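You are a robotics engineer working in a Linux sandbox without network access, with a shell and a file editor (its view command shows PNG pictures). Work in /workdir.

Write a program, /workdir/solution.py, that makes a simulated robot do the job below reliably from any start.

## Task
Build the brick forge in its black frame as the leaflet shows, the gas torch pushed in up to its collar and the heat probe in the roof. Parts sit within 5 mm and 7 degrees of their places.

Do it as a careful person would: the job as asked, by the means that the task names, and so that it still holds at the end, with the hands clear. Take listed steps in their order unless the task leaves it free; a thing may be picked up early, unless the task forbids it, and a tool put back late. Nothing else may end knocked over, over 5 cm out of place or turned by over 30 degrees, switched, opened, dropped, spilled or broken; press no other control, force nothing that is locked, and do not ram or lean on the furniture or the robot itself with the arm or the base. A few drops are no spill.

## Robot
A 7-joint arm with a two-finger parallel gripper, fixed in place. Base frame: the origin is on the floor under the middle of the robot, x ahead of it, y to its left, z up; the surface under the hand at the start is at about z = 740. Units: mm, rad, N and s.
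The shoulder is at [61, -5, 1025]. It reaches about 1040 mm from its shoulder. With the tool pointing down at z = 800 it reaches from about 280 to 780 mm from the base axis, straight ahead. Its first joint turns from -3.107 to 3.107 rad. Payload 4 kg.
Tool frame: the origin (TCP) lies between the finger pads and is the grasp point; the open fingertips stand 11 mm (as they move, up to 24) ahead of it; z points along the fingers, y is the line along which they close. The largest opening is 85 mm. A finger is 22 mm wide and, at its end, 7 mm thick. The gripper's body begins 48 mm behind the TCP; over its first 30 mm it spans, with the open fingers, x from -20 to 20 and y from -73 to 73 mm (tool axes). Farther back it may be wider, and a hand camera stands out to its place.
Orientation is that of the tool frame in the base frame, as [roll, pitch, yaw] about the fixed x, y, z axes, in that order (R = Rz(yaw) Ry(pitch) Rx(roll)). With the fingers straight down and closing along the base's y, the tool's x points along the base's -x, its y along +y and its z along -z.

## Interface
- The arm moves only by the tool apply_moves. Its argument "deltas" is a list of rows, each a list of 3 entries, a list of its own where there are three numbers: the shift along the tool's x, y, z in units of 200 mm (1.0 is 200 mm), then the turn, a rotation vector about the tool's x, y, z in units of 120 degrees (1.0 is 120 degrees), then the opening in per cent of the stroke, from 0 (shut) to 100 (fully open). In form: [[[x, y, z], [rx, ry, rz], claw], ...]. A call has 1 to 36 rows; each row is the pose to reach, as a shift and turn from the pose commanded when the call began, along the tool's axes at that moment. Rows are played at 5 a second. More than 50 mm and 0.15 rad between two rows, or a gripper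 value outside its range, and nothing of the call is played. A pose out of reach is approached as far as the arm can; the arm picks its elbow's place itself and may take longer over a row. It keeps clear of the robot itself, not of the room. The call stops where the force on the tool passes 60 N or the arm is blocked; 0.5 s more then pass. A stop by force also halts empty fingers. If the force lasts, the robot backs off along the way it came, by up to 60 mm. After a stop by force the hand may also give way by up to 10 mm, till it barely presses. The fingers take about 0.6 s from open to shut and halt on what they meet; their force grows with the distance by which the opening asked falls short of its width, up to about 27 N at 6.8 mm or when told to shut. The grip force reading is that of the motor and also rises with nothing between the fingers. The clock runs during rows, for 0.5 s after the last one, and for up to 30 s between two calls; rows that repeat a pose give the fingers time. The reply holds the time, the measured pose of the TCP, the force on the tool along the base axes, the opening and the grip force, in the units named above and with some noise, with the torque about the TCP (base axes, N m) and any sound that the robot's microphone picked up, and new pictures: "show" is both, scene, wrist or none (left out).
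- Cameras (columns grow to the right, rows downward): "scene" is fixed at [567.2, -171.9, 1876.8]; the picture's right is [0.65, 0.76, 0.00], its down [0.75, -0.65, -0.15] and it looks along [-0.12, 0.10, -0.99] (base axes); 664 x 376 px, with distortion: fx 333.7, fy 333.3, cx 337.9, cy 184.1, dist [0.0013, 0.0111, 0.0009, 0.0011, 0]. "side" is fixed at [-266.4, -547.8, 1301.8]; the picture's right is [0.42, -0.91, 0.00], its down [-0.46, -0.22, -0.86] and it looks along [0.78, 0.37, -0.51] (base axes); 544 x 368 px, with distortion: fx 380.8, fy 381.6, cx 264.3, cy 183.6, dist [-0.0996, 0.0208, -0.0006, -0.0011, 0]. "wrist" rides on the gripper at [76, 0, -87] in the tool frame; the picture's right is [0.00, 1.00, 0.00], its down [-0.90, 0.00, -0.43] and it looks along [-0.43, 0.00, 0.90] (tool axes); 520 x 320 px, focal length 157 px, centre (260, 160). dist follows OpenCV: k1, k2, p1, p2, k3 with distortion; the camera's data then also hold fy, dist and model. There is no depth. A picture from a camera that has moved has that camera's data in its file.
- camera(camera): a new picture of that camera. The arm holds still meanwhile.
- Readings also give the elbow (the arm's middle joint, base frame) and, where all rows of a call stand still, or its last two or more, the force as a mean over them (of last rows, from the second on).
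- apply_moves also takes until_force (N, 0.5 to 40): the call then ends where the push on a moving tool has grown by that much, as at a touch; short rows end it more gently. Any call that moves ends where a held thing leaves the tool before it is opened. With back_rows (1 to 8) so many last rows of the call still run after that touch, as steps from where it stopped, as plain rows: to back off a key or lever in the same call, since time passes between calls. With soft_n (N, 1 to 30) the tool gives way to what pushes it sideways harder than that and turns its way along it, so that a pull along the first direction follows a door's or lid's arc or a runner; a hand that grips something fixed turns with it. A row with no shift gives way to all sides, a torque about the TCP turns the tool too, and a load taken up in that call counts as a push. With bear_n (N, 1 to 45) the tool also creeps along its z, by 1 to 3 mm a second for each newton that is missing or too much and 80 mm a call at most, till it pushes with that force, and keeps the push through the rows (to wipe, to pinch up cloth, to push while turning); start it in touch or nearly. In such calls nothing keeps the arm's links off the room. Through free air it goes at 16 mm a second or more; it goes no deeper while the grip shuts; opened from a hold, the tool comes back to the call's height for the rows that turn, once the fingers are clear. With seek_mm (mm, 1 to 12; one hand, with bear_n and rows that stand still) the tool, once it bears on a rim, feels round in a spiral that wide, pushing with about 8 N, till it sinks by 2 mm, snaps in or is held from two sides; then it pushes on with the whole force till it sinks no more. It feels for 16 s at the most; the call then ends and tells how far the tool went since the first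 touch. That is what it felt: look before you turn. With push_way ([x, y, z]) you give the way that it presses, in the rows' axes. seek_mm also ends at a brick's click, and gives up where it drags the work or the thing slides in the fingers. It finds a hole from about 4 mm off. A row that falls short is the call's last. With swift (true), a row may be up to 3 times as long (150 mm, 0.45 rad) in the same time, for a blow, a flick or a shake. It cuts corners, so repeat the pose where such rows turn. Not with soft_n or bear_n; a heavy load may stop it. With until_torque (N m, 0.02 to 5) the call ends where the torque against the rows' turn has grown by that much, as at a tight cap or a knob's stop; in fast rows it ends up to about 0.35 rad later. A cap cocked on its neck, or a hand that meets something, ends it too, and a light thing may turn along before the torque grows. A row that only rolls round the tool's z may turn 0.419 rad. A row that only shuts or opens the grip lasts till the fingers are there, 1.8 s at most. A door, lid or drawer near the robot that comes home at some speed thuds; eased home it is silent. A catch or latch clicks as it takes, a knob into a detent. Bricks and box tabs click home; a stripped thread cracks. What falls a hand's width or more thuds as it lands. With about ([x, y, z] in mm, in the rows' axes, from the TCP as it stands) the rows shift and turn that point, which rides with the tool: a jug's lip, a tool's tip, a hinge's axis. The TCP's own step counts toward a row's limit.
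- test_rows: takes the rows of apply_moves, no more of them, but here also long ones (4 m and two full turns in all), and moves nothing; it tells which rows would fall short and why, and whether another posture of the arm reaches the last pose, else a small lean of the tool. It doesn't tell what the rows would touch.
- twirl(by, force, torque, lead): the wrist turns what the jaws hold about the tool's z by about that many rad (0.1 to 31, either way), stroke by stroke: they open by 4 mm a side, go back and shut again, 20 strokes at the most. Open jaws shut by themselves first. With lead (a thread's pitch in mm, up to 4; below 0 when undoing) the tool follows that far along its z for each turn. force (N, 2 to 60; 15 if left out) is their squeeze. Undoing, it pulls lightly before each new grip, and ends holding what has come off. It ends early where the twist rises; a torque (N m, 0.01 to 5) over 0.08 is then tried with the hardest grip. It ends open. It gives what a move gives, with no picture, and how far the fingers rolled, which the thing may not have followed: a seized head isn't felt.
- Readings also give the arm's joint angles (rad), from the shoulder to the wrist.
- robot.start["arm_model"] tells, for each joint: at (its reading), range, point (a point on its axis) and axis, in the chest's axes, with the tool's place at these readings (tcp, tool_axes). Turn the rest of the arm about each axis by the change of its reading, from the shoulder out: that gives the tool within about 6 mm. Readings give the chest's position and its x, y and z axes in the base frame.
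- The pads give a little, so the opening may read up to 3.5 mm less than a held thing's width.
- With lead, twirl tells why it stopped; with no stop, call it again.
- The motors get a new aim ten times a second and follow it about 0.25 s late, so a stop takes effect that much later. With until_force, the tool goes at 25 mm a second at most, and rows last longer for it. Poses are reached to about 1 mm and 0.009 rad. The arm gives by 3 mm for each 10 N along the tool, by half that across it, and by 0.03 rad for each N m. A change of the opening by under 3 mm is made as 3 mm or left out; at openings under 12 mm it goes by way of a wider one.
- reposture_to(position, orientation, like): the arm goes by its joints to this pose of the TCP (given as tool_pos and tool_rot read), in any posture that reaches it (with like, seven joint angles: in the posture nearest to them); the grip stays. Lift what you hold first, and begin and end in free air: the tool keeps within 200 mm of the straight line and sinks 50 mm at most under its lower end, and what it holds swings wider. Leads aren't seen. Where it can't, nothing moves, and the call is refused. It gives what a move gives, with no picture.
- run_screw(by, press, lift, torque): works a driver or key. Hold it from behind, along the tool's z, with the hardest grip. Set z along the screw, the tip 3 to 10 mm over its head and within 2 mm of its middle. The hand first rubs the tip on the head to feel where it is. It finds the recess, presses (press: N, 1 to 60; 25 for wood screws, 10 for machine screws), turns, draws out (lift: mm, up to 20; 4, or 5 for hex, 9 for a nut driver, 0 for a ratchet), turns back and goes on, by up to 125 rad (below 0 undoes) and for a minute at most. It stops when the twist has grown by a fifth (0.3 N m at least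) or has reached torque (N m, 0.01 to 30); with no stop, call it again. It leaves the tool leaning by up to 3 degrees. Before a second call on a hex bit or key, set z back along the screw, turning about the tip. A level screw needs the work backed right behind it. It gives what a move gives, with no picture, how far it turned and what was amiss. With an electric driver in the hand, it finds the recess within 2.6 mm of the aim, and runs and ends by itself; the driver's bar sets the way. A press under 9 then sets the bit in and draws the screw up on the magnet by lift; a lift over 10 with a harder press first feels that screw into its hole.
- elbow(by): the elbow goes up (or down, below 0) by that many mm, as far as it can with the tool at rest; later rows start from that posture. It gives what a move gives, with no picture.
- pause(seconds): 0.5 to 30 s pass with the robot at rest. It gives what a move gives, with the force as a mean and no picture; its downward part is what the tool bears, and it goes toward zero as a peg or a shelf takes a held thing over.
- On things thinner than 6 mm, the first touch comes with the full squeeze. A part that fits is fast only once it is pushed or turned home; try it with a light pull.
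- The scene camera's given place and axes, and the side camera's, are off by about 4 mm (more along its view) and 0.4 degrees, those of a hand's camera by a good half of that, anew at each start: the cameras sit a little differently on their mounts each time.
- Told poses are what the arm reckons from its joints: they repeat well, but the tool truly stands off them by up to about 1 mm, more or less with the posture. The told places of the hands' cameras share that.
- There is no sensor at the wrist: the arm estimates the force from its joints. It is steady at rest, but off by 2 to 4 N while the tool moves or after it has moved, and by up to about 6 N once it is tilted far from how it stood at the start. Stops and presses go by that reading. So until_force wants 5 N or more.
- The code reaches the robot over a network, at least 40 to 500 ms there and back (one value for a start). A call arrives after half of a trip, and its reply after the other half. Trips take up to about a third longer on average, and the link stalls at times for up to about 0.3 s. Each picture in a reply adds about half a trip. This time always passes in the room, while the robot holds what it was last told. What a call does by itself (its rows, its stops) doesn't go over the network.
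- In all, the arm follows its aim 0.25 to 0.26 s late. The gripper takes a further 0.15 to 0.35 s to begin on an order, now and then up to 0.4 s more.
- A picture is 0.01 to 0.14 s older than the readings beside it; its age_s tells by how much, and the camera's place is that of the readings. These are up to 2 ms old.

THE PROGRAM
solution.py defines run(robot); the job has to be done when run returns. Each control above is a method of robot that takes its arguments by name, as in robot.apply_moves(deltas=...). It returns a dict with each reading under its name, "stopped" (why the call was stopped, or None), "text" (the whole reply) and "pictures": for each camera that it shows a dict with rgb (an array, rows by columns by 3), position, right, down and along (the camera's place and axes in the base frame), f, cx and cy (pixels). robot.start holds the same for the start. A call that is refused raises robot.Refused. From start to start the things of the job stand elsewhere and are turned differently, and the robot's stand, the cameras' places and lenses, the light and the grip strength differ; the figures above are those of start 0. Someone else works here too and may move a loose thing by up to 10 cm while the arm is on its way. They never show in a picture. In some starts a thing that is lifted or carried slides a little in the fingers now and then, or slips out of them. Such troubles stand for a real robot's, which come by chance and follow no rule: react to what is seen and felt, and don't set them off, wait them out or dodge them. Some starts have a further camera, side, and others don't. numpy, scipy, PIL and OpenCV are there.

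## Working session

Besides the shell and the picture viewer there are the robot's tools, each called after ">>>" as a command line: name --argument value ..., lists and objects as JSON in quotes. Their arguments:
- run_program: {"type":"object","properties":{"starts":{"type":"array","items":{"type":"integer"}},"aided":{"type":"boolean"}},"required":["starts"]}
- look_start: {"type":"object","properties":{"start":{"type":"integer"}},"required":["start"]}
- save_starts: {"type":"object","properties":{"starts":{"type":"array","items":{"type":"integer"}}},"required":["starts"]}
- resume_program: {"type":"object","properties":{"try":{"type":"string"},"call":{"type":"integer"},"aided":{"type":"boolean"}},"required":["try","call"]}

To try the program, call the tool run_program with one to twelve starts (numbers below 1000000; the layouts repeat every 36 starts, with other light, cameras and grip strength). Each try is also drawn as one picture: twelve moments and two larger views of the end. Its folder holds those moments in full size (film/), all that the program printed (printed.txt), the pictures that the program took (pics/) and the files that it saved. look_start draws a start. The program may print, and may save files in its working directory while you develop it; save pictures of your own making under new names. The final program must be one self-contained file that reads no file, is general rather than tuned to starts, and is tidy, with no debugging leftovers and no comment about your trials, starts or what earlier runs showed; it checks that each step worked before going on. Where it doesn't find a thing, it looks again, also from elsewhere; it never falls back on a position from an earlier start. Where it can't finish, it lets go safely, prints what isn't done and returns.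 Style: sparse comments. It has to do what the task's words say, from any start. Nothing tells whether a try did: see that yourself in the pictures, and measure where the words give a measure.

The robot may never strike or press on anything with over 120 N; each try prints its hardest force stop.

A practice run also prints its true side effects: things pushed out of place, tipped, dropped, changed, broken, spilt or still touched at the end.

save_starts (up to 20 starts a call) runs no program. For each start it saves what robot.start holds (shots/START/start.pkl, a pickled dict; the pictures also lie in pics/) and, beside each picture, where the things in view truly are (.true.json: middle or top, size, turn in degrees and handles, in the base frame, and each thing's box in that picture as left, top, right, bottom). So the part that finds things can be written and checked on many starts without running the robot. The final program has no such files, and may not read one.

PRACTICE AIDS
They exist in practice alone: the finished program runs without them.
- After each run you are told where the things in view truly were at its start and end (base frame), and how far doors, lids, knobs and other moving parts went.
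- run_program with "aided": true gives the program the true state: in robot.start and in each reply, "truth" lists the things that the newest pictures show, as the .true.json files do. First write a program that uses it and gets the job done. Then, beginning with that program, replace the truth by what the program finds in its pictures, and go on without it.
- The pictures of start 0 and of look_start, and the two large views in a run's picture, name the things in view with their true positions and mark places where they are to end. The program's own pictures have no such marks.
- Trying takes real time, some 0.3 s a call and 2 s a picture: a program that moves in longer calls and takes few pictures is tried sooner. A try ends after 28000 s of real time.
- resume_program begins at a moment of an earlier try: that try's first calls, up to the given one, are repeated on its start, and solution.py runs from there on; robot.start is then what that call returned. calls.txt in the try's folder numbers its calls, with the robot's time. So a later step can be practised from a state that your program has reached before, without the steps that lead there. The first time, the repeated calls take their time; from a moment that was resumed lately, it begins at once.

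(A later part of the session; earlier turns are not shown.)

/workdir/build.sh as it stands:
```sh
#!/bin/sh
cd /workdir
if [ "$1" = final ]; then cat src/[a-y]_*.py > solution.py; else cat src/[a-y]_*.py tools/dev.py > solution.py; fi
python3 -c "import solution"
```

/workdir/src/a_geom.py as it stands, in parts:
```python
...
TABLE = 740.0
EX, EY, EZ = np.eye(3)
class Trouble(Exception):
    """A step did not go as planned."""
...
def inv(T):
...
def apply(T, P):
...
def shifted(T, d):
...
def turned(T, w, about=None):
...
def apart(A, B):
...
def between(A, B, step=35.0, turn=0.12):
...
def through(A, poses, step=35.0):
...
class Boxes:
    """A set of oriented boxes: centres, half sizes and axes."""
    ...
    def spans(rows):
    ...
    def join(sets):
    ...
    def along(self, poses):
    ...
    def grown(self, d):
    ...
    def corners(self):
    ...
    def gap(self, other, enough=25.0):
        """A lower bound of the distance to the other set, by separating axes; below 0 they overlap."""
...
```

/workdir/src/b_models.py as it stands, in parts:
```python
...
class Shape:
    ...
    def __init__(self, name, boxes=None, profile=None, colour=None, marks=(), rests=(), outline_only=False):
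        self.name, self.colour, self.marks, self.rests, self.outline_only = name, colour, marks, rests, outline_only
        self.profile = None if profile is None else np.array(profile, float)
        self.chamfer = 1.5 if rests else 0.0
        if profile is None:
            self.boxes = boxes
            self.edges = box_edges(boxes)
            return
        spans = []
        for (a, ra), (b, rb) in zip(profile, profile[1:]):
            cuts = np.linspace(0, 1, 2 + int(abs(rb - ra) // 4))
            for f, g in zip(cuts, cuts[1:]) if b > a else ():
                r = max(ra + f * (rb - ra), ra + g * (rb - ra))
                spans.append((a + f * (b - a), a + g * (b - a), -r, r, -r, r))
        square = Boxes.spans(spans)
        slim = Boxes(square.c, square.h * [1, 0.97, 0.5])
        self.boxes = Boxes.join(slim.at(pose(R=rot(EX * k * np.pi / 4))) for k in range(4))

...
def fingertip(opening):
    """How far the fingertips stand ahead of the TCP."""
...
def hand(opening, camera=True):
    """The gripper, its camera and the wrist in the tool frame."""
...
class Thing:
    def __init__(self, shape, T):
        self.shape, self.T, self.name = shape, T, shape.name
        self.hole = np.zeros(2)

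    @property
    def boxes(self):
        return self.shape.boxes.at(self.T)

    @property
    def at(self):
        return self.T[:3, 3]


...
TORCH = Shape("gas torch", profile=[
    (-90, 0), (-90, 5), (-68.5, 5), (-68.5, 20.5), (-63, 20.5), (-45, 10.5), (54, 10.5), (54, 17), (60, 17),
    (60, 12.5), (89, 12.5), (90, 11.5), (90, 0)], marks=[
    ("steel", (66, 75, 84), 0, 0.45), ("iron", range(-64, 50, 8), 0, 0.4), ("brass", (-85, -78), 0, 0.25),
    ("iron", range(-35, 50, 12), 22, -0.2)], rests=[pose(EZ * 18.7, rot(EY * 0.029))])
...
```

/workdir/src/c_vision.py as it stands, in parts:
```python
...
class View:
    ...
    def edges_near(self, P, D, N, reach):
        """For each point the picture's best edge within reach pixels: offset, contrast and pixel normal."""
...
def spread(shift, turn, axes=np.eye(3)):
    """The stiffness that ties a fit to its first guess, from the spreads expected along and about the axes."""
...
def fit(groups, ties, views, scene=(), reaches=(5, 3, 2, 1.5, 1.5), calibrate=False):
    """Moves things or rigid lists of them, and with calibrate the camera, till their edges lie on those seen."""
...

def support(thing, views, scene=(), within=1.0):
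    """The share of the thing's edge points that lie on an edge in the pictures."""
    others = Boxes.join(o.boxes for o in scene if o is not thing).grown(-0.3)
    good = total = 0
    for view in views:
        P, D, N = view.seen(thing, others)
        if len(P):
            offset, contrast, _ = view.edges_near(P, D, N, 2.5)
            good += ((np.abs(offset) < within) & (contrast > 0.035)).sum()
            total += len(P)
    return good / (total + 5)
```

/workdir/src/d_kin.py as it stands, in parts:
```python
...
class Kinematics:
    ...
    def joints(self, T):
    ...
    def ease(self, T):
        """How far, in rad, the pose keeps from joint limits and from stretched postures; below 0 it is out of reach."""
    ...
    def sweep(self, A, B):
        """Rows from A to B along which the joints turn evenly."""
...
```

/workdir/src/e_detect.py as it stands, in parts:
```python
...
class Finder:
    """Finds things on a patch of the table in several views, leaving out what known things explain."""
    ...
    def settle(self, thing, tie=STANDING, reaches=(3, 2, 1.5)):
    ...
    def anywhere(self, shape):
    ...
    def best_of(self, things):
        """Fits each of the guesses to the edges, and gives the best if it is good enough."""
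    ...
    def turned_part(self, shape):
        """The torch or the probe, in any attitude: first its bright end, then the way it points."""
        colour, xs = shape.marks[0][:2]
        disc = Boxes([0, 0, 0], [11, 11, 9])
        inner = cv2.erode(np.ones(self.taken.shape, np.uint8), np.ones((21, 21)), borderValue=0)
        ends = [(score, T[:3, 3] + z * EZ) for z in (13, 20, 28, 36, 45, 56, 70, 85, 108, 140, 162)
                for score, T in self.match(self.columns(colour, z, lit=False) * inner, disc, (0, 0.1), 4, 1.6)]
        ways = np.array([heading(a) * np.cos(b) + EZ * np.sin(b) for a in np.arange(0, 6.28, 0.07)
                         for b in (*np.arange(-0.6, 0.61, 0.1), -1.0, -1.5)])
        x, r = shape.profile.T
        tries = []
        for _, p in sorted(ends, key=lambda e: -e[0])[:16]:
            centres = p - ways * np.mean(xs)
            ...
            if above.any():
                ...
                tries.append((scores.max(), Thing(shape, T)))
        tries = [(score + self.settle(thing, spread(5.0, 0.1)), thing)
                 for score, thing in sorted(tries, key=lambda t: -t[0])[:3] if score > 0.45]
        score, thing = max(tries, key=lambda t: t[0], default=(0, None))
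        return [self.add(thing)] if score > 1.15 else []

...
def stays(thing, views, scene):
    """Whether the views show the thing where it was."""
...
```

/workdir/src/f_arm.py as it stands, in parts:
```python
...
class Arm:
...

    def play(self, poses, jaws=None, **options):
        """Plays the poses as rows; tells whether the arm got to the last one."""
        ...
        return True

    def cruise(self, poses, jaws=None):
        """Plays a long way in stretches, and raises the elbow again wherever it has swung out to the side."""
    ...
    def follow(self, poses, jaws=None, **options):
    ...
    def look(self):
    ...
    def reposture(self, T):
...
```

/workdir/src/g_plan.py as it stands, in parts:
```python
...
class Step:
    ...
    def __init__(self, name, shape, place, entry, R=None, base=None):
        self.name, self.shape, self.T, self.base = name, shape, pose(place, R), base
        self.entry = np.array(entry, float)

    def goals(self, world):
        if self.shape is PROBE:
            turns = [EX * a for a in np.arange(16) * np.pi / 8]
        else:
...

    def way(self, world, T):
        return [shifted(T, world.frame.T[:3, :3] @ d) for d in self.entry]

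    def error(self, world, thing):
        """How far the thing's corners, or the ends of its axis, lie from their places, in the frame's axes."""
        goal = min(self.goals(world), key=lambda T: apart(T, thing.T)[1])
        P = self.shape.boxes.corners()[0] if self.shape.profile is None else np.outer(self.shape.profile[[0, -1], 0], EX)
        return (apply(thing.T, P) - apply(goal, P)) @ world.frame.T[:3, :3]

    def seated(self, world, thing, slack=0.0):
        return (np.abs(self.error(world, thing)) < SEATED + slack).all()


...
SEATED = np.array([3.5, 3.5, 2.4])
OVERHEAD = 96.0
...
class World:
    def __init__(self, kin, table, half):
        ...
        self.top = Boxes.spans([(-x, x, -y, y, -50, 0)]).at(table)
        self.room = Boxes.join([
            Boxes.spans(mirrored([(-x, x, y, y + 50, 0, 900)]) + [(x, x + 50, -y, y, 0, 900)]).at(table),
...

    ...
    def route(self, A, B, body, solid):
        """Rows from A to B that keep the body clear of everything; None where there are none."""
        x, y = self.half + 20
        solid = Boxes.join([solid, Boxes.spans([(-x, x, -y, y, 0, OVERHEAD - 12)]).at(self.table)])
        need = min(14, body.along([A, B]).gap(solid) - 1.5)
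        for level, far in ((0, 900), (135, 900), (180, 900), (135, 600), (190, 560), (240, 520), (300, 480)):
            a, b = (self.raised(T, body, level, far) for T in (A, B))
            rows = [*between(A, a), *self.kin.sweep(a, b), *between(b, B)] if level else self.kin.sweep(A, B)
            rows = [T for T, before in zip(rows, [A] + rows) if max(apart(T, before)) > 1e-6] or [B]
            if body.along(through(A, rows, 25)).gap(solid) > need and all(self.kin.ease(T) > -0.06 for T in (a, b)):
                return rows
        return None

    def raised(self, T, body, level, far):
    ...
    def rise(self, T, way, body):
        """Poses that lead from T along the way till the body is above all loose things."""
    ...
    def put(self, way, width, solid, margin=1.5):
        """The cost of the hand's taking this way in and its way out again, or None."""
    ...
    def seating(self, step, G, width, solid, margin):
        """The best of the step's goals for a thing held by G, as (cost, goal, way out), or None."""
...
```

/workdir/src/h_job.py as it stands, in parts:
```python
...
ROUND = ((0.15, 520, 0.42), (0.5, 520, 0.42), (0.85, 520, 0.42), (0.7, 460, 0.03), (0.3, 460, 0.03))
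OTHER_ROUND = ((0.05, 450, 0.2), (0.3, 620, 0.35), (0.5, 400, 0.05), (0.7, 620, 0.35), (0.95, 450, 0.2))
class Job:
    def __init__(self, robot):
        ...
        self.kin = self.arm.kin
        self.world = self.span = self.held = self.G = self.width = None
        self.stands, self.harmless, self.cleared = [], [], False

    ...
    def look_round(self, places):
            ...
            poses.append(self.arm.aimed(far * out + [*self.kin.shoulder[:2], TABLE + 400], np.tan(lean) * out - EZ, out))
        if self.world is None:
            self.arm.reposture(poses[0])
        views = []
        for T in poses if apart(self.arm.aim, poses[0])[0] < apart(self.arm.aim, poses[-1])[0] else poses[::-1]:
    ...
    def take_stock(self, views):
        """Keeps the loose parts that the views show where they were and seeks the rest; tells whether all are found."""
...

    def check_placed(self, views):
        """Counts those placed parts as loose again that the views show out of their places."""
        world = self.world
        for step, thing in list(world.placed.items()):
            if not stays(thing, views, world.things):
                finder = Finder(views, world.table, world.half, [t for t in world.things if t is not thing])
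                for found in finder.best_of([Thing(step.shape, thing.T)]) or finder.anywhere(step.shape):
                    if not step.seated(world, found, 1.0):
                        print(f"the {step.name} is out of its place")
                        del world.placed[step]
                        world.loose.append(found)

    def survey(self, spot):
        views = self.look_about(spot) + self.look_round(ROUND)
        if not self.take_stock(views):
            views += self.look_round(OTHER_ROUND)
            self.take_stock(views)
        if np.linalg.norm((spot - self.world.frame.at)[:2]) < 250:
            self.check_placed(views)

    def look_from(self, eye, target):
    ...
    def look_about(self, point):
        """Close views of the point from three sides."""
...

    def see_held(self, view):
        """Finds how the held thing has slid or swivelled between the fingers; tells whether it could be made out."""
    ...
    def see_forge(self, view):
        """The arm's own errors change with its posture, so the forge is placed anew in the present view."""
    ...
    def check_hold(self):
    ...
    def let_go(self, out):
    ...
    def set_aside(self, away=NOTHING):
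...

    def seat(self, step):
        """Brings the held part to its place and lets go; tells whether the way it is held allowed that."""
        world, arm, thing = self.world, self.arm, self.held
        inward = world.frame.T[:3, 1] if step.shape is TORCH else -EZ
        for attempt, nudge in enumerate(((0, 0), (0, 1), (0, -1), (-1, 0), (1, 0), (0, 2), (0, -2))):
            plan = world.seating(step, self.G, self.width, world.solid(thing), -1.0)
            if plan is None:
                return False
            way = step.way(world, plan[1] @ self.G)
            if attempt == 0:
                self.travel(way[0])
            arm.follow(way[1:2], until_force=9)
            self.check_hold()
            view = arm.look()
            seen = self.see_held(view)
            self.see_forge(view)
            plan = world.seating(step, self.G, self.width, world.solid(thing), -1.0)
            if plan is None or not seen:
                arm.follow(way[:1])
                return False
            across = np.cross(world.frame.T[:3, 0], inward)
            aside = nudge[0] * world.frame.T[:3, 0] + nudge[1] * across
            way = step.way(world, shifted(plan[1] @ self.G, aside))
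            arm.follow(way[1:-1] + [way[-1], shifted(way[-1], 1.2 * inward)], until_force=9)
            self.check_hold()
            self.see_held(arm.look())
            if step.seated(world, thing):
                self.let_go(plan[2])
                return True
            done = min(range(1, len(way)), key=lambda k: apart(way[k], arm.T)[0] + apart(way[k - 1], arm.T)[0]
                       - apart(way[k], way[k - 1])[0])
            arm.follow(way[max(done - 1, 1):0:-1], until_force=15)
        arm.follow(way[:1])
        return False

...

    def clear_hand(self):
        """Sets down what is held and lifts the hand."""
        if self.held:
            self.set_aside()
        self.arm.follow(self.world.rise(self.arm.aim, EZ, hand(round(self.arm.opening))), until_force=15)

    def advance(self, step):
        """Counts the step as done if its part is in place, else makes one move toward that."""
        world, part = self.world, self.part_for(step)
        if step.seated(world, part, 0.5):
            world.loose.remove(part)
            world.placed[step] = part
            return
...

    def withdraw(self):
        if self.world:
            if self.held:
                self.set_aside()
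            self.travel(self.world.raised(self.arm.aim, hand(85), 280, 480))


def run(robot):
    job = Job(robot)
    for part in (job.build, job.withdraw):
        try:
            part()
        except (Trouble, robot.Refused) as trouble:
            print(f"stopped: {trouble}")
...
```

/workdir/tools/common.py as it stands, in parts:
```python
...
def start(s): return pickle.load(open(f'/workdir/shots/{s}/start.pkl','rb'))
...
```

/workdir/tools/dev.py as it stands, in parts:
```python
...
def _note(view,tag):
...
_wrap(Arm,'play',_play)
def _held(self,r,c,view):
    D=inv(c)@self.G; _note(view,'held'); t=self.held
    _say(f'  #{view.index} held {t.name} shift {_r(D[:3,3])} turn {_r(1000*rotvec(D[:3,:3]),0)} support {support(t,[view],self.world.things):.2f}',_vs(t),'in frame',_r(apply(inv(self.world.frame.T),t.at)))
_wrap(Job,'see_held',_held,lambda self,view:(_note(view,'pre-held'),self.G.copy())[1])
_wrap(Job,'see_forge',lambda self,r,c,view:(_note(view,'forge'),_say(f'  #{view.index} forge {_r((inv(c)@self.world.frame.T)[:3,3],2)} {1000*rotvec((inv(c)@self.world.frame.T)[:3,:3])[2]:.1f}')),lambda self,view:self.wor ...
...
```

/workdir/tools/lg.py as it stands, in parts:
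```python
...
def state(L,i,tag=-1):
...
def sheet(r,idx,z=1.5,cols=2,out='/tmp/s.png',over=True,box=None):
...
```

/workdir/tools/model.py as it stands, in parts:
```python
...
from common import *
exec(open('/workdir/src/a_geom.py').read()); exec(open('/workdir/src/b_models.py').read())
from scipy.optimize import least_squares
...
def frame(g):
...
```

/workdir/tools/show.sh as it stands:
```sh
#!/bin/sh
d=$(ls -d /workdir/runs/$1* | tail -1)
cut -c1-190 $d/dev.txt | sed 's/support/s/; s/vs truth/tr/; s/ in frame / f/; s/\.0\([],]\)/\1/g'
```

```bash
cd /workdir && cat src/a_geom.py; ls runs | tail -20; ls runs/014_start4 runs/014_start4/film
```

```text
"""Builds the brick forge: hearth, walls, back, roof, torch, probe, doors. Units: mm, rad, N."""
import collections
import functools
import itertools

import cv2
import numpy as np
from scipy import ndimage
from scipy.spatial.transform import Rotation

TABLE = 740.0
EX, EY, EZ = np.eye(3)


class Trouble(Exception):
    """A step did not go as planned."""


# ---------------------------------------------------------------- geometry

def unit(v):
    v = np.asarray(v, float)
    return v / np.maximum(np.linalg.norm(v, axis=-1, keepdims=True), 1e-9)


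def rot(v):
    return cv2.Rodrigues(np.asarray(v, float))[0]


def rotvec(R):
    return Rotation.from_matrix(R).as_rotvec()


def pose(t=(0, 0, 0), R=None):
    T = np.eye(4)
    T[:3, 3] = t
    if R is not None:
        T[:3, :3] = R
    return T


def flat(x, y, yaw, z=0.0):
    return pose((x, y, TABLE + z), rot(EZ * yaw))


def inv(T):
    return pose(-T[:3, :3].T @ T[:3, 3], T[:3, :3].T)


def apply(T, P):
    return np.asarray(P, float) @ T[:3, :3].T + T[:3, 3]


def shifted(T, d):
    return pose(T[:3, 3] + d, T[:3, :3])


def turned(T, w, about=None):
    about = T[:3, 3] if about is None else about
    R = rot(w)
    return pose(about + R @ (T[:3, 3] - about), R @ T[:3, :3])


def facing(t, z, x):
    """The pose at t whose z axis is z and whose x axis is as near to x as can be."""
    z = unit(z)
    x = unit(x - z * np.dot(x, z))
    return pose(t, np.column_stack([x, np.cross(z, x), z]))


def heading(angle):
    return np.array([np.cos(angle), np.sin(angle), 0.0])


def azimuth(v):
    return np.arctan2(v[1], v[0])


def apart(A, B):
    return np.linalg.norm(A[:3, 3] - B[:3, 3]), np.linalg.norm(rotvec(A[:3, :3].T @ B[:3, :3]))


def between(A, B, step=35.0, turn=0.12):
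    far, angle = apart(A, B)
    n = max(1, int(np.ceil(max(far / step, angle / turn))))
    w = rotvec(B[:3, :3] @ A[:3, :3].T)
    return [shifted(turned(A, w * f), (B[:3, 3] - A[:3, 3]) * f) for f in np.arange(1, n + 1) / n]


def through(A, poses, step=35.0):
    return [T for a, b in zip([A, *poses], poses) for T in between(a, b, step)]


class Boxes:
    """A set of oriented boxes: centres, half sizes and axes."""

    def __init__(self, c, h, R=None):
        self.c = np.asarray(c, float).reshape(-1, 3)
        self.h = np.asarray(h, float).reshape(-1, 3)
        self.R = np.tile(np.eye(3), (len(self.c), 1, 1)) if R is None else np.asarray(R, float).reshape(-1, 3, 3)

    @staticmethod
    def spans(rows):
        s = np.asarray(rows, float).reshape(-1, 3, 2)
        return Boxes(s.mean(2), np.abs(s[..., 1] - s[..., 0]) / 2)

    @staticmethod
    def join(sets):
        sets = list(sets) + [Boxes([], [])]
        return Boxes(*(np.concatenate([getattr(s, k) for s in sets]) for k in "chR"))

    def at(self, T):
        return Boxes(apply(T, self.c), self.h, T[:3, :3] @ self.R)

    def along(self, poses):
        return Boxes.join(self.at(T) for T in poses)

    def grown(self, d):
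        return Boxes(self.c, np.maximum(self.h + d, 0.01), self.R)

    def pick(self, keep):
        return Boxes(self.c[keep], self.h[keep], self.R[keep])

    def corners(self):
        signs = np.array(list(itertools.product((-1, 1), repeat=3)))
        return self.c[:, None] + (signs * self.h[:, None]) @ self.R.transpose(0, 2, 1)

    def distance(self, P):
        local = (np.asarray(P, float).reshape(-1, 3) - self.c[:, None]) @ self.R
        return np.linalg.norm(np.maximum(np.abs(local) - self.h[:, None], 0), axis=2).min(0, initial=1e9)

    def entry(self, eye, P):
        """How far along the way from the eye to each point, as a share of it, the first box begins."""
        o = (eye - self.c[:, None]) @ self.R
        d = (P - eye) @ self.R
        d = np.where(np.abs(d) < 1e-9, 1e-9, d)
        a, b = (-self.h[:, None] - o) / d, (self.h[:, None] - o) / d
        enter, leave = np.minimum(a, b).max(2), np.maximum(a, b).min(2)
        return np.where((enter < leave) & (leave > 0), enter, np.inf).min(0, initial=np.inf)

    def hide(self, eye, P):
        return self.entry(eye, P) < 1

    def gap(self, other, enough=25.0):
        """A lower bound of the distance to the other set, by separating axes; below 0 they overlap."""
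        d = other.c[None] - self.c[:, None]
        reach = np.einsum("nij,nj->ni", np.abs(self.R), self.h)[:, None] \
            + np.einsum("nij,nj->ni", np.abs(other.R), other.h)[None]
        i, j = np.nonzero((np.abs(d) - reach).max(2) < enough)
        if not len(i):
            return enough
        A, B = self.R[i].transpose(0, 2, 1), other.R[j].transpose(0, 2, 1)
        cross = np.cross(A[:, :, None], B[:, None]).reshape(-1, 9, 3)
        size = np.linalg.norm(cross, axis=2, keepdims=True)
        axes = np.concatenate([A, B, np.where(size > 1e-3, cross / np.maximum(size, 1e-3), A[:, :1])], 1)
        span = np.abs(axes @ self.R[i]) @ self.h[i][..., None] + np.abs(axes @ other.R[j]) @ other.h[j][..., None]
        return min(enough, (np.abs(axes @ d[i, j][..., None]) - span).max(1).min())


def box_edges(boxes, step=4.0):
    """Points along the convex edges of a union of boxes, with their direction and the normals of both faces."""
    rows = []
    for c, h, R in zip(boxes.c, boxes.h, boxes.R):
        for k in range(3):
            i, j = (k + 1) % 3, (k + 2) % 3
            n = int(2 * (h[k] - 1.5) / step)
            for si, sj, s in itertools.product((-1, 1), (-1, 1), (np.arange(n + 1) - n / 2) * step):
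                if h[k] >= 3:
                    p = c + R[:, k] * s + si * h[i] * R[:, i] + sj * h[j] * R[:, j]
                    rows.append([p, R[:, k], si * R[:, i], sj * R[:, j]])
    P, D, N1, N2 = np.array(rows).transpose(1, 0, 2)
    convex = (boxes.distance(P + 0.6 * N1 - 0.3 * N2) > 0) & (boxes.distance(P + 0.6 * N2 - 0.3 * N1) > 0)
    return P[convex], D[convex], N1[convex], N2[convex]
008_start1
008_start2
009_start10
009_start12
009_start13
009_start14
009_start19
009_start22
009_start24
009_start29
009_start3
009_start31
009_start34
009_start4
010_start4
011_start0
012_start0
013_start5
014_start4
014_start5
runs/014_start4:
calls.txt
dev.txt
film
film.png
frame.pkl
log.pkl
pics
printed.txt
solution.py

runs/014_start4/film:
00_0s.png
01_40s.png
02_82s.png
03_109s.png
04_141s.png
05_177s.png
06_238s.png
07_296s.png
08_368s.png
09_459s.png
10_606s.png
11_747s.png
```

```bash
cd /workdir/tools && ./show.sh 014_start4 | grep -n "MOVE gas" ; ./show.sh 014_start4 | sed -n '/MOVE gas/,$p' | head -60
```

```text
62:MOVE gas torch -> gas torch cost 0.1 width 21 open 47 G [27,0,11] z [-0.12,-0.09,-0.99] real 314
71:MOVE gas torch -> gas torch cost 0.2 width 21 open 47 G [27,0,11] z [0.21,-0.03,-0.98] real 381
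81:MOVE gas torch -> gas torch cost 0.1 width 21 open 47 G [27,0,11] z [0.17,-0.02,-0.99] real 435
116:MOVE gas torch -> gas torch cost 0.2 width 21 open 47 G [27,0,11] z [0.02,0.21,-0.98] real 614
MOVE gas torch -> gas torch cost 0.1 width 21 open 47 G [27,0,11] z [-0.12,-0.09,-0.99] real 314
  #43 confirm gas torch [477.4,-91.6,759.2] moved [0.3,0.3,-1] s 0.91 colour 0.95 tr [0.4,0.4,-1.8] tilt 4
  #44 held gas torch shift [-0.1,-0.2,-1.3] turn [1,-36,-2] s 0.85 tr [0.7,0.8,-4] tilt 4 f[-48.3,-151.9,121]
  #45 held gas torch shift [-0.7,0.5,0.1] turn [-0,-8,2] s 0.87 tr [-0.6,-0.2,-3.3] tilt 1 f[0.4,-157.9,82.7]
  #45 forge [-0.1,-0.18,-0.03] 0.5
   t304 play 4 jaws 0/20.8 [9] off [-0.4,0.1,-0.3] [-1,-3,0] F [-2,-3,-6]  
  #46 held gas torch shift [-6.6,-0,-0.7] turn [-1,8,3] s 0.53 tr [-0.5,6,-3] tilt 2 f[0.5,-113.6,59]
  #46 ERROR gas torch mean [-0.3,7.8,1] max [0.5,7.8,2] tr [-0.5,6,-3] tilt 2
  #47 held gas torch shift [7.7,0.8,0.4] turn [1,-5,-4] s 0.85 tr [-0.4,0.8,-4.3] tilt 2 f[-67.3,238.3,117.8]
MOVE gas torch -> gas torch cost 0.2 width 21 open 47 G [27,0,11] z [0.21,-0.03,-0.98] real 381
TROUBLE something new lies near the gas torch
  NOT STAYING heat probe [487,168,751] 0.37 0.58
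  ANYWHERE heat probe ('[486,164,794]', '[-0.4,-0.01,0.92]', np.float64(0.41), 'tr [1.4,5.7,44.3] tilt 82')
STOCK True 4 ['leafl', 'probe', 'torch', 'clutt', 'clutt', 'clutt'] holes crown
  NOT STAYING back brick [586,61,806] 0.00 0.00
  ANYWHERE back brick
  NOT STAYING drilled roof brick [526,61,862] 0.28 0.49
  ANYWHERE drilled roof brick
PLACED 0.69 0.77 0.87 0.00 0.92 0.89 0.28
MOVE gas torch -> gas torch cost 0.1 width 21 open 47 G [27,0,11] z [0.17,-0.02,-0.99] real 435
  #57 confirm gas torch [467.3,296.7,760] moved [0.2,-0.1,0.2] s 0.84 colour 0.91 tr [1.3,0.7,1] tilt 2
  #58 held gas torch shift [-0.7,-0.3,-1.1] turn [0,29,1] s 0.78 tr [0.7,-0.2,-0.1] tilt 2 f[-58.2,236.3,120.9]
  #59 held gas torch shift [-0.5,0,-0.9] turn [-0,66,-1] s 0.80 tr [0.1,0.9,-0.4] tilt 4 f[0.1,-158.6,79.7]
  #59 forge [-0.06,0.3,0.06] -0.2
  #60 held gas torch shift [1.9,0.1,6.7] turn [-0,39,-1] s 0.80 tr [-0.5,2.4,5.3] tilt 0 f[0.6,-119.5,64.3]
  #60 ERROR gas torch mean [-0.2,1.9,6.3] max [0.3,1.9,9.7] tr [-0.5,2.4,5.3] tilt 0
  #61 held gas torch shift [-1.2,-0,-5.9] turn [-1,-60,-3] s 0.74 tr [0,1.4,1.5] tilt 1 f[0.2,-159.5,77.4]
  #61 forge [-0.1,-0.05,-0] 1.1
  #62 held gas torch shift [1.7,-0.1,6.3] turn [0,57,4] s 0.81 tr [0,2.4,6.4] tilt 1 f[0.1,-118.4,64.3]
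  #62 ERROR gas torch mean [-0.7,3,6.3] max [1.1,3.1,10.6] tr [0,2.4,6.4] tilt 1
  #63 held gas torch shift [-0.8,-0.1,-5.6] turn [-1,-82,-4] s 0.73 tr [-0.5,1,2] tilt 2 f[0.5,-159.8,78]
  #63 forge [-0,0.03,0.01] -0.1
  #64 held gas torch shift [0.8,0.5,2.8] turn [-0,34,-3] s 0.72 tr [-0.5,1.8,4] tilt 1 f[0.6,-119.1,62]
  #64 ERROR gas torch mean [-0.3,2.3,4] max [0.6,2.3,5.9] tr [-0.5,1.8,4] tilt 1
  #65 held gas torch shift [-1,-0.2,-3.3] turn [1,-40,4] s 0.69 tr [-0.5,0.3,1.7] tilt 1 f[0.6,-159.5,79.7]
  #65 forge [0.01,0.03,0.02] 0.4
  #66 held gas torch shift [2,-0.2,6.2] turn [1,53,4] s 0.76 tr [-0.7,1.8,6.5] tilt 1 f[-0.6,-119,64.4]
  #66 ERROR gas torch mean [-1.5,2.3,6.4] max [2,2.4,10.4] tr [-0.7,1.8,6.5] tilt 1
  #67 held gas torch shift [-1.3,0.3,-5.6] turn [-1,-70,-3] s 0.72 tr [-0.5,0.7,2.2] tilt 2 f[0.5,-160.2,78.1]
  #67 forge [0.02,-0.17,-0.02] 0.1
  #68 held gas torch shift [-0.2,-0.1,-0.6] turn [0,-16,2] s 0.68 tr [-0.4,0.9,2] tilt 1 f[0.6,-121.8,59.9]
  #68 ERROR gas torch mean [-0.3,-0.4,1.9] max [0.6,0.4,4.4] tr [-0.4,0.9,2] tilt 1
  #69 held gas torch shift [-0.3,-0.1,-0] turn [-0,18,-2] s 0.76 tr [-0.3,0.4,1] tilt 2 f[0.6,-158.3,81]
  #69 forge [-0.03,0.11,0.03] 0.2
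   t481 play 4 jaws 0/20.8 [9] off [-0.6,0.2,-1.3] [-0,7,0] F [-1,-3,-6]  
  #70 held gas torch shift [1.1,0.2,2.3] turn [-0,28,-1] s 0.73 tr [-0.5,1.7,2.3] tilt 1 f[0.5,-119.1,61.2]
  #70 ERROR gas torch mean [-0.4,2.2,3.2] max [0.4,2.3,5.1] tr [-0.5,1.7,2.3] tilt 1
  #71 held gas torch shift [-0.8,-0.1,-2.2] turn [-0,-29,-0] s 0.75 tr [-0.4,0.4,0.9] tilt 1 f[0.5,-159.4,80.8]
  #71 forge [0.13,0.1,0.04] -0.3
   t492 play 4 jaws 0/20.8 [9] off [-0.4,-35.4,2.1] [-3,2,2] F [-2,-0,2] stopped in row 3: the force on the tool changed by as much a 
  #72 held gas torch shift [0.5,0,0.2] turn [1,-12,2] s 0.70 tr [-0.4,0.6,1.5] tilt 1 f[0.5,-155.3,59.4]
  #72 ERROR gas torch mean [-0.4,-33.9,1.4] max [0.5,33.9,2.5] tr [-0.4,0.6,1.5] tilt 1
  #73 held gas torch shift [-0.2,-0,-2] turn [0,23,2] s 0.77 tr [0.4,0.7,-0.3] tilt 0 f[-149.1,-430,112.6]
   t504 play 1 jaws 0/20.8 [6] off [0.8,-0.4,0.4] [1,1,-2] F [1,1,1] stopped in row 1: the force on the tool changed by as much a 
MOVE gas torch -> gas torch cost 0.2 width 21 open 47 G [27,0,11] z [0.02,0.21,-0.98] real 614
  #74 confirm gas torch [375.9,-369.9,759] moved [0.9,-0.9,0.3] s 0.83 colour 0.88 tr [-0.1,1.1,0] tilt 2
  #75 held gas torch shift [-0.1,-0.1,0.2] turn [-0,17,-0] s 0.72 tr [-0.2,1.5,-0.7] tilt 2 f[-149.7,-431.2,120.2]
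  #76 held gas torch shift [-0,0.1,0.2] turn [-0,-1,-0] s 0.72 tr [0.3,0.5,-0.2] tilt 0 f[0.2,-159.4,82.6]
  #76 forge [-0.16,-0.13,-0.01] 0.3
  #77 held gas torch shift [1.2,-0.2,2.7] turn [-0,19,-0] s 0.73 tr [-0.5,1.4,2.5] tilt 0 f[0.6,-119.4,61.4]
```

```bash
cd /workdir/tools && python3 -c "
from lg import *
sheet('014_start4',[44,(45,'held'),(46,'held'),47,(59,'held'),(60,'held')],1.6,2)
"
```

```text
(no output)
```

View /tmp/s.png

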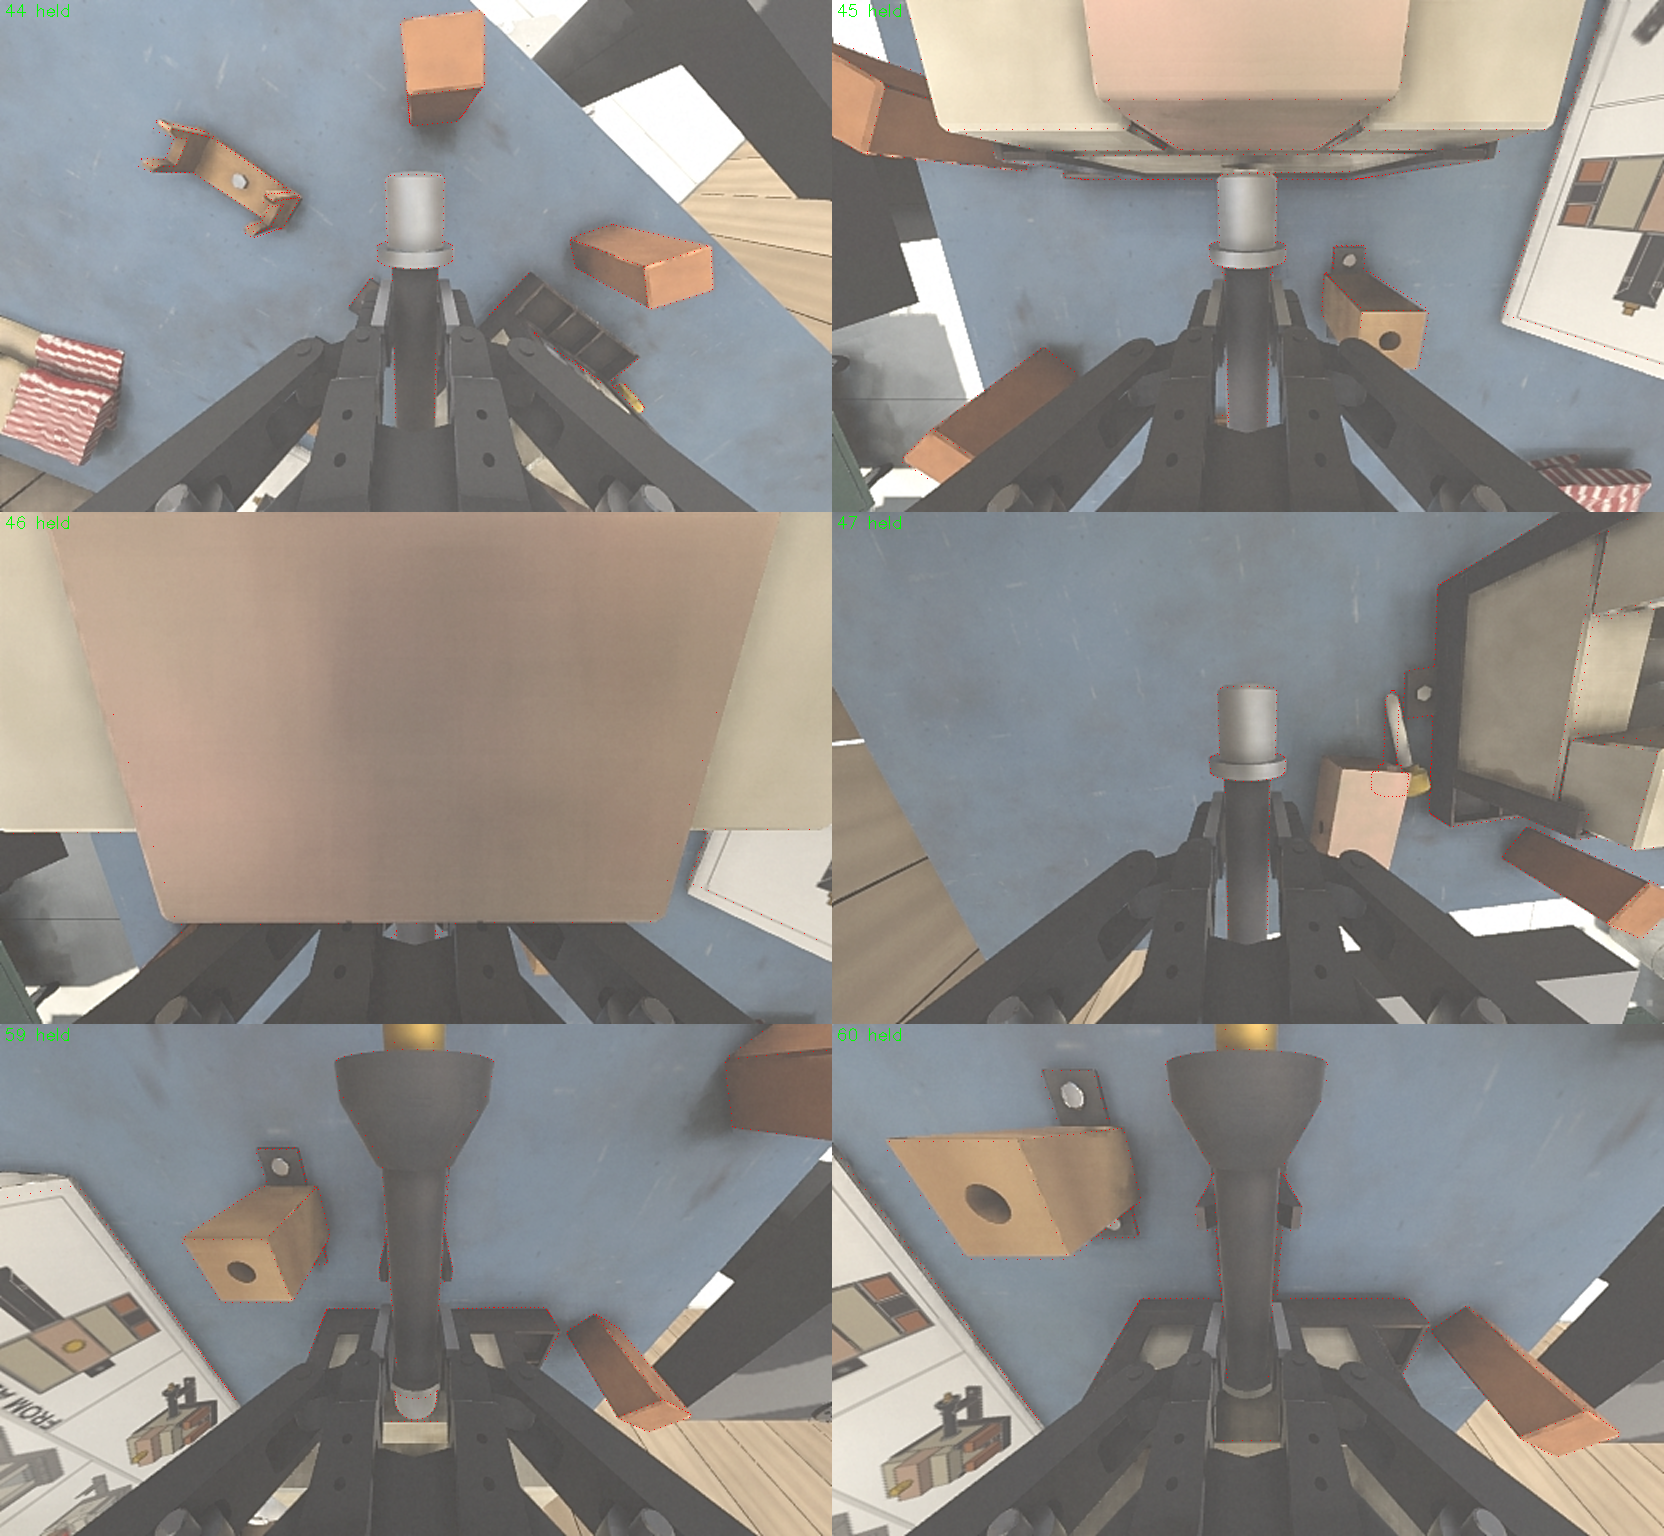

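```bash
cd /workdir && python3 - <<'EOF'
import re
def sub(path, old, new, count=1):
    s=open(path).read()
    assert old in s, (path, old[:60])
    open(path,'w').write(s.replace(old,new,count))

# ---- planning
p='src/g_plan.py'
sub(p,'''    def way(self, world, T):
        return [shifted(T, world.frame.T[:3, :3] @ d) for d in self.entry]

    def error(self, world, thing):
        """How far the thing's corners, or the ends of its axis, lie from their places, in the frame's axes."""
        goal = min(self.goals(world), key=lambda T: apart(T, thing.T)[1])
        P = self.shape.boxes.corners()[0] if self.shape.profile is None else np.outer(self.shape.profile[[0, -1], 0], EX)
        return (apply(thing.T, P) - apply(goal, P)) @ world.frame.T[:3, :3]

    def seated(self, world, thing, slack=0.0):
        return (np.abs(self.error(world, thing)) < SEATED + slack).all()
''','''    def nearest(self, world, T):
        return min(self.goals(world), key=lambda goal: apart(goal, T)[1])

    def way(self, world, T):
        return [shifted(T, world.frame.T[:3, :3] @ d) for d in self.entry]

    def error(self, world, thing):
        """How far the thing's corners, or the ends of its axis, lie from their places, in the frame's axes."""
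        P = self.shape.boxes.corners()[0] if self.shape.is_brick else np.outer(self.shape.profile[[0, -1], 0], EX)
        return (apply(thing.T, P) - apply(self.nearest(world, thing.T), P)) @ world.frame.T[:3, :3]

    def seated(self, world, thing, slack=0.0):
        """A part in a hole is held sideways by the hole, so its depth is what counts."""
        guided = 0 if self.shape.is_brick else 6 * (1 - np.abs(self.T[:3, 0]))
        return (np.abs(self.error(world, thing)) < SEATED + guided + slack).all()
''')
sub(p,'''        self.entry = np.array(entry, float)
''','''        self.entry = np.array(entry, float)
        self.inward = EY if shape is TORCH else -EZ
        across = 1.8 * EZ if shape is TORCH else EY
        self.nudges = [a * EX + b * across for a, b in ((0, 0), (0, 1), (0, -1), (-1, 0), (1, 0), (0, 2), (0, -2))]
''')
sub(p,'''        x, y = self.half + 20
        solid = Boxes.join([solid, Boxes.spans([(-x, x, -y, y, 0, OVERHEAD - 12)]).at(self.table)])
        need = min(14, body.along([A, B]).gap(solid) - 1.5)
        for level, far in ((0, 900), (135, 900), (180, 900), (135, 600), (190, 560), (240, 520), (300, 480)):
            a, b = (self.raised(T, body, level, far) for T in (A, B))
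            rows = [*between(A, a), *self.kin.sweep(a, b), *between(b, B)] if level else self.kin.sweep(A, B)
            rows = [T for T, before in zip(rows, [A] + rows) if max(apart(T, before)) > 1e-6] or [B]
            if body.along(through(A, rows, 25)).gap(solid) > need and all(self.kin.ease(T) > -0.06 for T in (a, b)):
                return rows
        return None
''','''        need, wide = min(12, body.along([A, B]).gap(solid) - 1.5), Boxes.join([solid, self.overhead])
        for level, far in ((0, 900), (135, 900), (180, 900), (135, 600), (200, 900), (200, 560), (240, 520), (300, 480)):
            a, b = (self.raised(T, body, level, far) for T in (A, B))
            rows = [*between(A, a), a, *self.kin.sweep(a, b), b, *between(b, B)] if level else self.kin.sweep(A, B)
            poses = through(A, rows, 20)
            midway = [T for T in poses if all(np.hypot(*(T - E)[:2, 3]) > 30 or apart(T, E)[1] > 0.35 for E in (A, B))]
            if all(self.kin.ease(T) > -0.06 for T in (a, b)) and body.along(midway).gap(wide) > 12 \\
                    and body.along(poses).gap(solid) > need:
                return rows
        return None
''')
sub(p,'''        self.room = Boxes.join([''','''        self.overhead = Boxes.spans([(-x, x, -y, y, 0, OVERHEAD - 12)]).at(table)
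        self.room = Boxes.join([''')

# ---- models
sub('src/b_models.py','''        self.chamfer = 1.5 if rests else 0.0
''','''        self.is_brick, self.is_round = bool(rests) and profile is None, profile is not None
        self.chamfer = 1.5 if self.is_brick else 0.0
''')

# ---- vision
sub('src/c_vision.py','''def support(thing, views, scene=(), within=1.0):
    """The share of the thing's edge points that lie on an edge in the pictures."""
    others = Boxes.join(o.boxes for o in scene if o is not thing).grown(-0.3)
    good = total = 0
    for view in views:
        P, D, N = view.seen(thing, others)
        if len(P):
            offset, contrast, _ = view.edges_near(P, D, N, 2.5)
            good += ((np.abs(offset) < within) & (contrast > 0.035)).sum()
            total += len(P)
    return good / (total + 5)
''','''def edge_count(thing, views, scene):
    """How many of the thing's edge points lie on an edge in the pictures, and how many are in sight."""
    others = Boxes.join(o.boxes for o in scene if o is not thing).grown(-0.3)
    good = total = 0
    for view in views:
        P, D, N = view.seen(thing, others)
        if len(P):
            offset, contrast, _ = view.edges_near(P, D, N, 2.5)
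            good += ((np.abs(offset) < 1) & (contrast > 0.035)).sum()
            total += len(P)
    return good, total


def support(thing, views, scene):
    good, total = edge_count(thing, views, scene)
    return good / max(total + 5, 30)
''')

# ---- detection
sub('src/e_detect.py','''        tries = [(score + self.settle(thing, spread(5.0, 0.1)), thing)
                 for score, thing in sorted(tries, key=lambda t: -t[0])[:3] if score > 0.45]
        score, thing = max(tries, key=lambda t: t[0], default=(0, None))
''','''        tries = [(score, self.settle(thing, spread(5.0, 0.1)), thing)
                 for score, thing in sorted(tries, key=lambda t: -t[0])[:3] if score > 0.45]
        tries = [(score + edges, thing) for score, edges, thing in tries if edges > 0.45]
        score, thing = max(tries, key=lambda t: t[0], default=(0, None))
''')

# ---- arm
sub('src/f_arm.py','''    def play(self,''','''    @property
    def in_posture(self):
        q = self.kin.joints(self.T)
        return q is not None and np.abs(q - self.state["joint angles"]).max() < 0.6

    def play(self,''')

# ---- job
p='src/h_job.py'
s=open(p).read()
def replace_method(s,name,new):
    m=re.search(r'    def %s\(self.*?(?=\n    def |\n    # ---|\n\ndef )'%name,s,re.S)
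    assert m,name
    return s[:m.start()]+new.strip('\n')+'\n'+s[m.end():]
s=replace_method(s,'check_placed','''
    def check_placed(self, views):
        """Counts those placed parts as loose again that the views show out of their places."""
        world = self.world
        for step, thing in reversed(list(world.placed.items())):
            if edge_count(thing, views, world.things)[1] < 60 or stays(thing, views, world.things):
                continue
            known = [t for t in world.forge + self.stands + world.loose if t is not thing]
            finder = Finder(views, world.table, world.half, known)
            found = finder.best_of([Thing(step.shape, thing.T)]) or finder.anywhere(step.shape)
            if not step.seated(world, found[0], 1.0) if found else support(thing, views, world.things) < 0.33:
                print(f"the {step.name} seems to be out of its place")
                if step.shape.boxes.along(step.way(world, thing.T)).gap(world.solid(thing, world.frame, *world.loose)) > -3:
                    del world.placed[step]
                    world.loose += found
''')
s=replace_method(s,'survey','''
    def survey(self, spot):
        views = self.look_about(spot) + self.look_round(ROUND)
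        if np.linalg.norm((spot - self.world.frame.at)[:2]) < 250:
            self.check_placed(views)
        if not self.take_stock(views):
            self.take_stock(views + self.look_round(OTHER_ROUND))
''')
s=replace_method(s,'see_held','''
    def see_held(self, view, trust=0.0):
        """Finds how the held thing has slid or swivelled between the fingers; tells whether it could be made out.

        The trust is added to the score of the guess that it has hardly moved."""
        thing, things = self.held, self.world.things
        guess, best = view.tool @ inv(self.G), (0, None)
        tie = spread(np.array([8, 0.4, 8]), np.array([0.01, 0.25, 0.01]), view.tool[:3, :3])
        if trust:
            thing.T = guess
            fit([thing], [spread(0.3, 0.005)], [view], things, (2, 1.5))
            best = (support(thing, [view], things) + trust, thing.T)
        pad = apply(view.tool, EZ * (fingertip(self.width) - 10))
        starts = itertools.product((0, 0.15, -0.15, 0.35, -0.35), ((0, 0), (0, 9), (9, 0), (-9, 0), (24, 0), (-24, 0)))
        tries = [(0, (0, 0), (3, 2, 1.5, 1.5)), (0, (0, 0), (6, 4, 2, 1.5))]
        for k, (swivel, (dx, dz), reaches) in enumerate(tries + [(*s, (12, 8, 5, 3, 2, 1.5)) for s in starts]):
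            if best[0] > 0.75:
                break
            thing.T = shifted(turned(guess, view.tool[:3, 1] * swivel, pad), view.tool[:3, :3] @ (dx, 0, dz))
            fit([thing], [tie], [view], things, reaches)
            best = max(best, (support(thing, [view], things) - 0.03 * min(k, 2), thing.T), key=lambda o: o[0])
        thing.T = best[1] if best[0] > 0.4 else guess
        self.G = inv(thing.T) @ view.tool
        return best[0] > 0.4
''')
s=replace_method(s,'travel','''
    def body(self, jaws=0):
        """The hand and what it holds, in the tool frame."""
        if self.held:
            return Boxes.join([hand(round(self.width)), self.held.shape.boxes.at(inv(self.G))])
        return hand(round(max(self.arm.opening, jaws)))

    def travel(self, T, jaws=None):
        rows = self.world.route(self.arm.aim, T, self.body(jaws or 0), self.world.solid(self.held))
        if rows is None:
            raise Trouble("no free way for the arm")
        arrived = self.arm.cruise(rows, jaws)
        self.check_hold()
        if not arrived:
            raise Trouble("the arm was stopped on its way")
''')
s=replace_method(s,'seat','''
    def seat(self, step):
        """Brings the held part to its place and lets go; tells whether the way it is held allowed that."""
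        world, arm, thing = self.world, self.arm, self.held
        plan = world.seating(step, self.G, self.width, world.solid(thing), -1.0)
        if plan is None:
            return False
        goal, axes = plan[1], world.frame.T[:3, :3]
        way = step.way(world, goal @ self.G)
        self.travel(way[0])
        for nudge in step.nudges:
            arm.follow(way[1:2], until_force=9)
            self.check_hold()
            view = arm.look()
            seen = self.see_held(view)
            self.see_forge(view)
            goal = step.nearest(world, goal)
            T = shifted(goal @ self.G, axes @ nudge)
            plan = seen and world.put(step.way(world, T), self.width, world.solid(thing), -1.0)
            if not plan:
                break
            way = step.way(world, T)
            arm.follow(way[1:] + [shifted(way[-1], 1.2 * axes @ step.inward)], until_force=9)
            self.check_hold()
            self.see_held(arm.look(), 0.25)
            if step.seated(world, thing):
                thing.T = goal
                self.let_go(plan[1])
                return True
            detours = [apart(a, arm.T)[0] + apart(b, arm.T)[0] - apart(a, b)[0] for a, b in zip(way, way[1:])]
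            arm.follow(way[max(np.argmin(detours), 1):0:-1], until_force=15)
        arm.follow(way[:1])
        return False
''')
s=replace_method(s,'clear_hand','''
    def clear_hand(self):
        """Lifts the hand, brings the arm back into its usual posture and sets down what is held."""
        arm = self.arm
        arm.follow(self.world.rise(arm.aim, EZ, self.body()), until_force=15)
        if not arm.in_posture:
            arm.follow([self.world.raised(arm.aim, self.body(), 270, 900)])
            arm.reposture(self.home)
        self.check_hold()
        if self.held:
            self.set_aside()
''')
s=replace_method(s,'withdraw','''
    def withdraw(self):
        """Leaves the hand empty and clear of everything."""
        if self.held:
            try:
                self.clear_hand()
            except Trouble:
                if self.held:
                    self.arm.follow([shifted(self.arm.aim, (TABLE - self.arm.aim[2, 3]) * EZ)], until_force=6)
                    self.let_go([shifted(self.arm.aim, 100 * EZ)])
        if self.world:
            self.travel(self.world.raised(self.arm.aim, self.body(), 280, 480))
''')
s=s.replace('''        if self.world is None:
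            self.arm.reposture(poses[0])
''','''        if self.home is None:
            self.home = poses[0]
            self.arm.reposture(self.home)
''')
s=s.replace("self.world = self.span = self.held = self.G = self.width = None","self.world = self.span = self.home = self.held = self.G = self.width = None")
open(p,'w').write(s)
sub('tools/dev.py',"def _held(self,r,c,view):","def _held(self,r,c,view,trust=0):")
sub('tools/dev.py',"lambda self,view:(_note(view,'pre-held')","lambda self,view,trust=0:(_note(view,'pre-held')")
EOF
grep -n "profile is\|profile is not" src/*.py | cut -c1-150; ./build.sh
```

```text
src/b_models.py:10:        self.profile = None if profile is None else np.array(profile, float)
src/b_models.py:11:        self.is_brick, self.is_round = bool(rests) and profile is None, profile is not None
src/b_models.py:13:        if profile is None:
src/b_models.py:32:        if self.profile is None:
src/b_models.py:39:        if self.profile is None:
src/e_detect.py:137:        if shape.profile is None:
src/e_detect.py:293:    if thing.shape.profile is None:
src/g_plan.py:168:        is_round = thing.shape.profile is not None
src/g_plan.py:200:        if shut.at(grip.T).gap(self.top) < 1.5 or shut.grown(-0.6).gap(own) < -0.5 * (thing.shape.profile is not None):
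src/g_plan.py:261:        if step and abs(thing.T[2, 2]) < 0.7 and thing.shape.profile is None:
src/h_job.py:79:        still = [t for t in world.loose if t.shape.profile is None]
src/h_job.py:90:            if step.shape.profile is not None and finder.missing(step.shape):
src/h_job.py:94:            if shape.profile is None:
src/h_job.py:98:        for shape in sorted(PARTS, key=lambda s: s.profile is None):
src/h_job.py:181:        level = thing.shape.profile is None and abs(thing.at[2] - TABLE - np.abs(thing.T[2, :3]) @ thing.shape.boxes.h[0]) < 0.5
```

```bash
cd /workdir && python3 - <<'EOF'
import re,glob
for p in glob.glob('src/*.py'):
    s=open(p).read()
    s=s.replace("        self.is_brick, self.is_round = bool(rests) and profile is None, profile is not None\n        self.chamfer = 1.5 if self.is_brick else 0.0\n","        self.is_round = profile is not None\n        self.chamfer = 1.5 if rests else 0.0\n")
    s=s.replace("-0.5 * (thing.shape.profile is not None)","-0.5 * thing.shape.is_round")
    s=s.replace("        is_round = thing.shape.profile is not None","        is_round = thing.shape.is_round")
    s=s.replace("key=lambda s: s.profile is None","key=lambda s: not s.is_round")
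    s=re.sub(r"((?:\w+\.)*(?:shape|self))\.profile is not None",r"\1.is_round",s)
    s=re.sub(r"((?:\w+\.)*(?:shape|self))\.profile is None",r"not \1.is_round",s)
    s=s.replace("P = self.shape.boxes.corners()[0] if self.shape.is_brick else np.outer(self.shape.profile[[0, -1], 0], EX)","P = np.outer(self.shape.profile[[0, -1], 0], EX) if self.shape.is_round else self.shape.boxes.corners()[0]")
    s=s.replace("guided = 0 if self.shape.is_brick else 6 * (1 - np.abs(self.T[:3, 0]))","guided = 6 * self.shape.is_round * (1 - np.abs(self.T[:3, 0]))")
    open(p,'w').write(s)
EOF
grep -n "is_brick\|profile is" src/*.py; ./build.sh
```

```text
src/b_models.py:10:        self.profile = None if profile is None else np.array(profile, float)
src/b_models.py:11:        self.is_round = profile is not None
src/b_models.py:13:        if profile is None:
```

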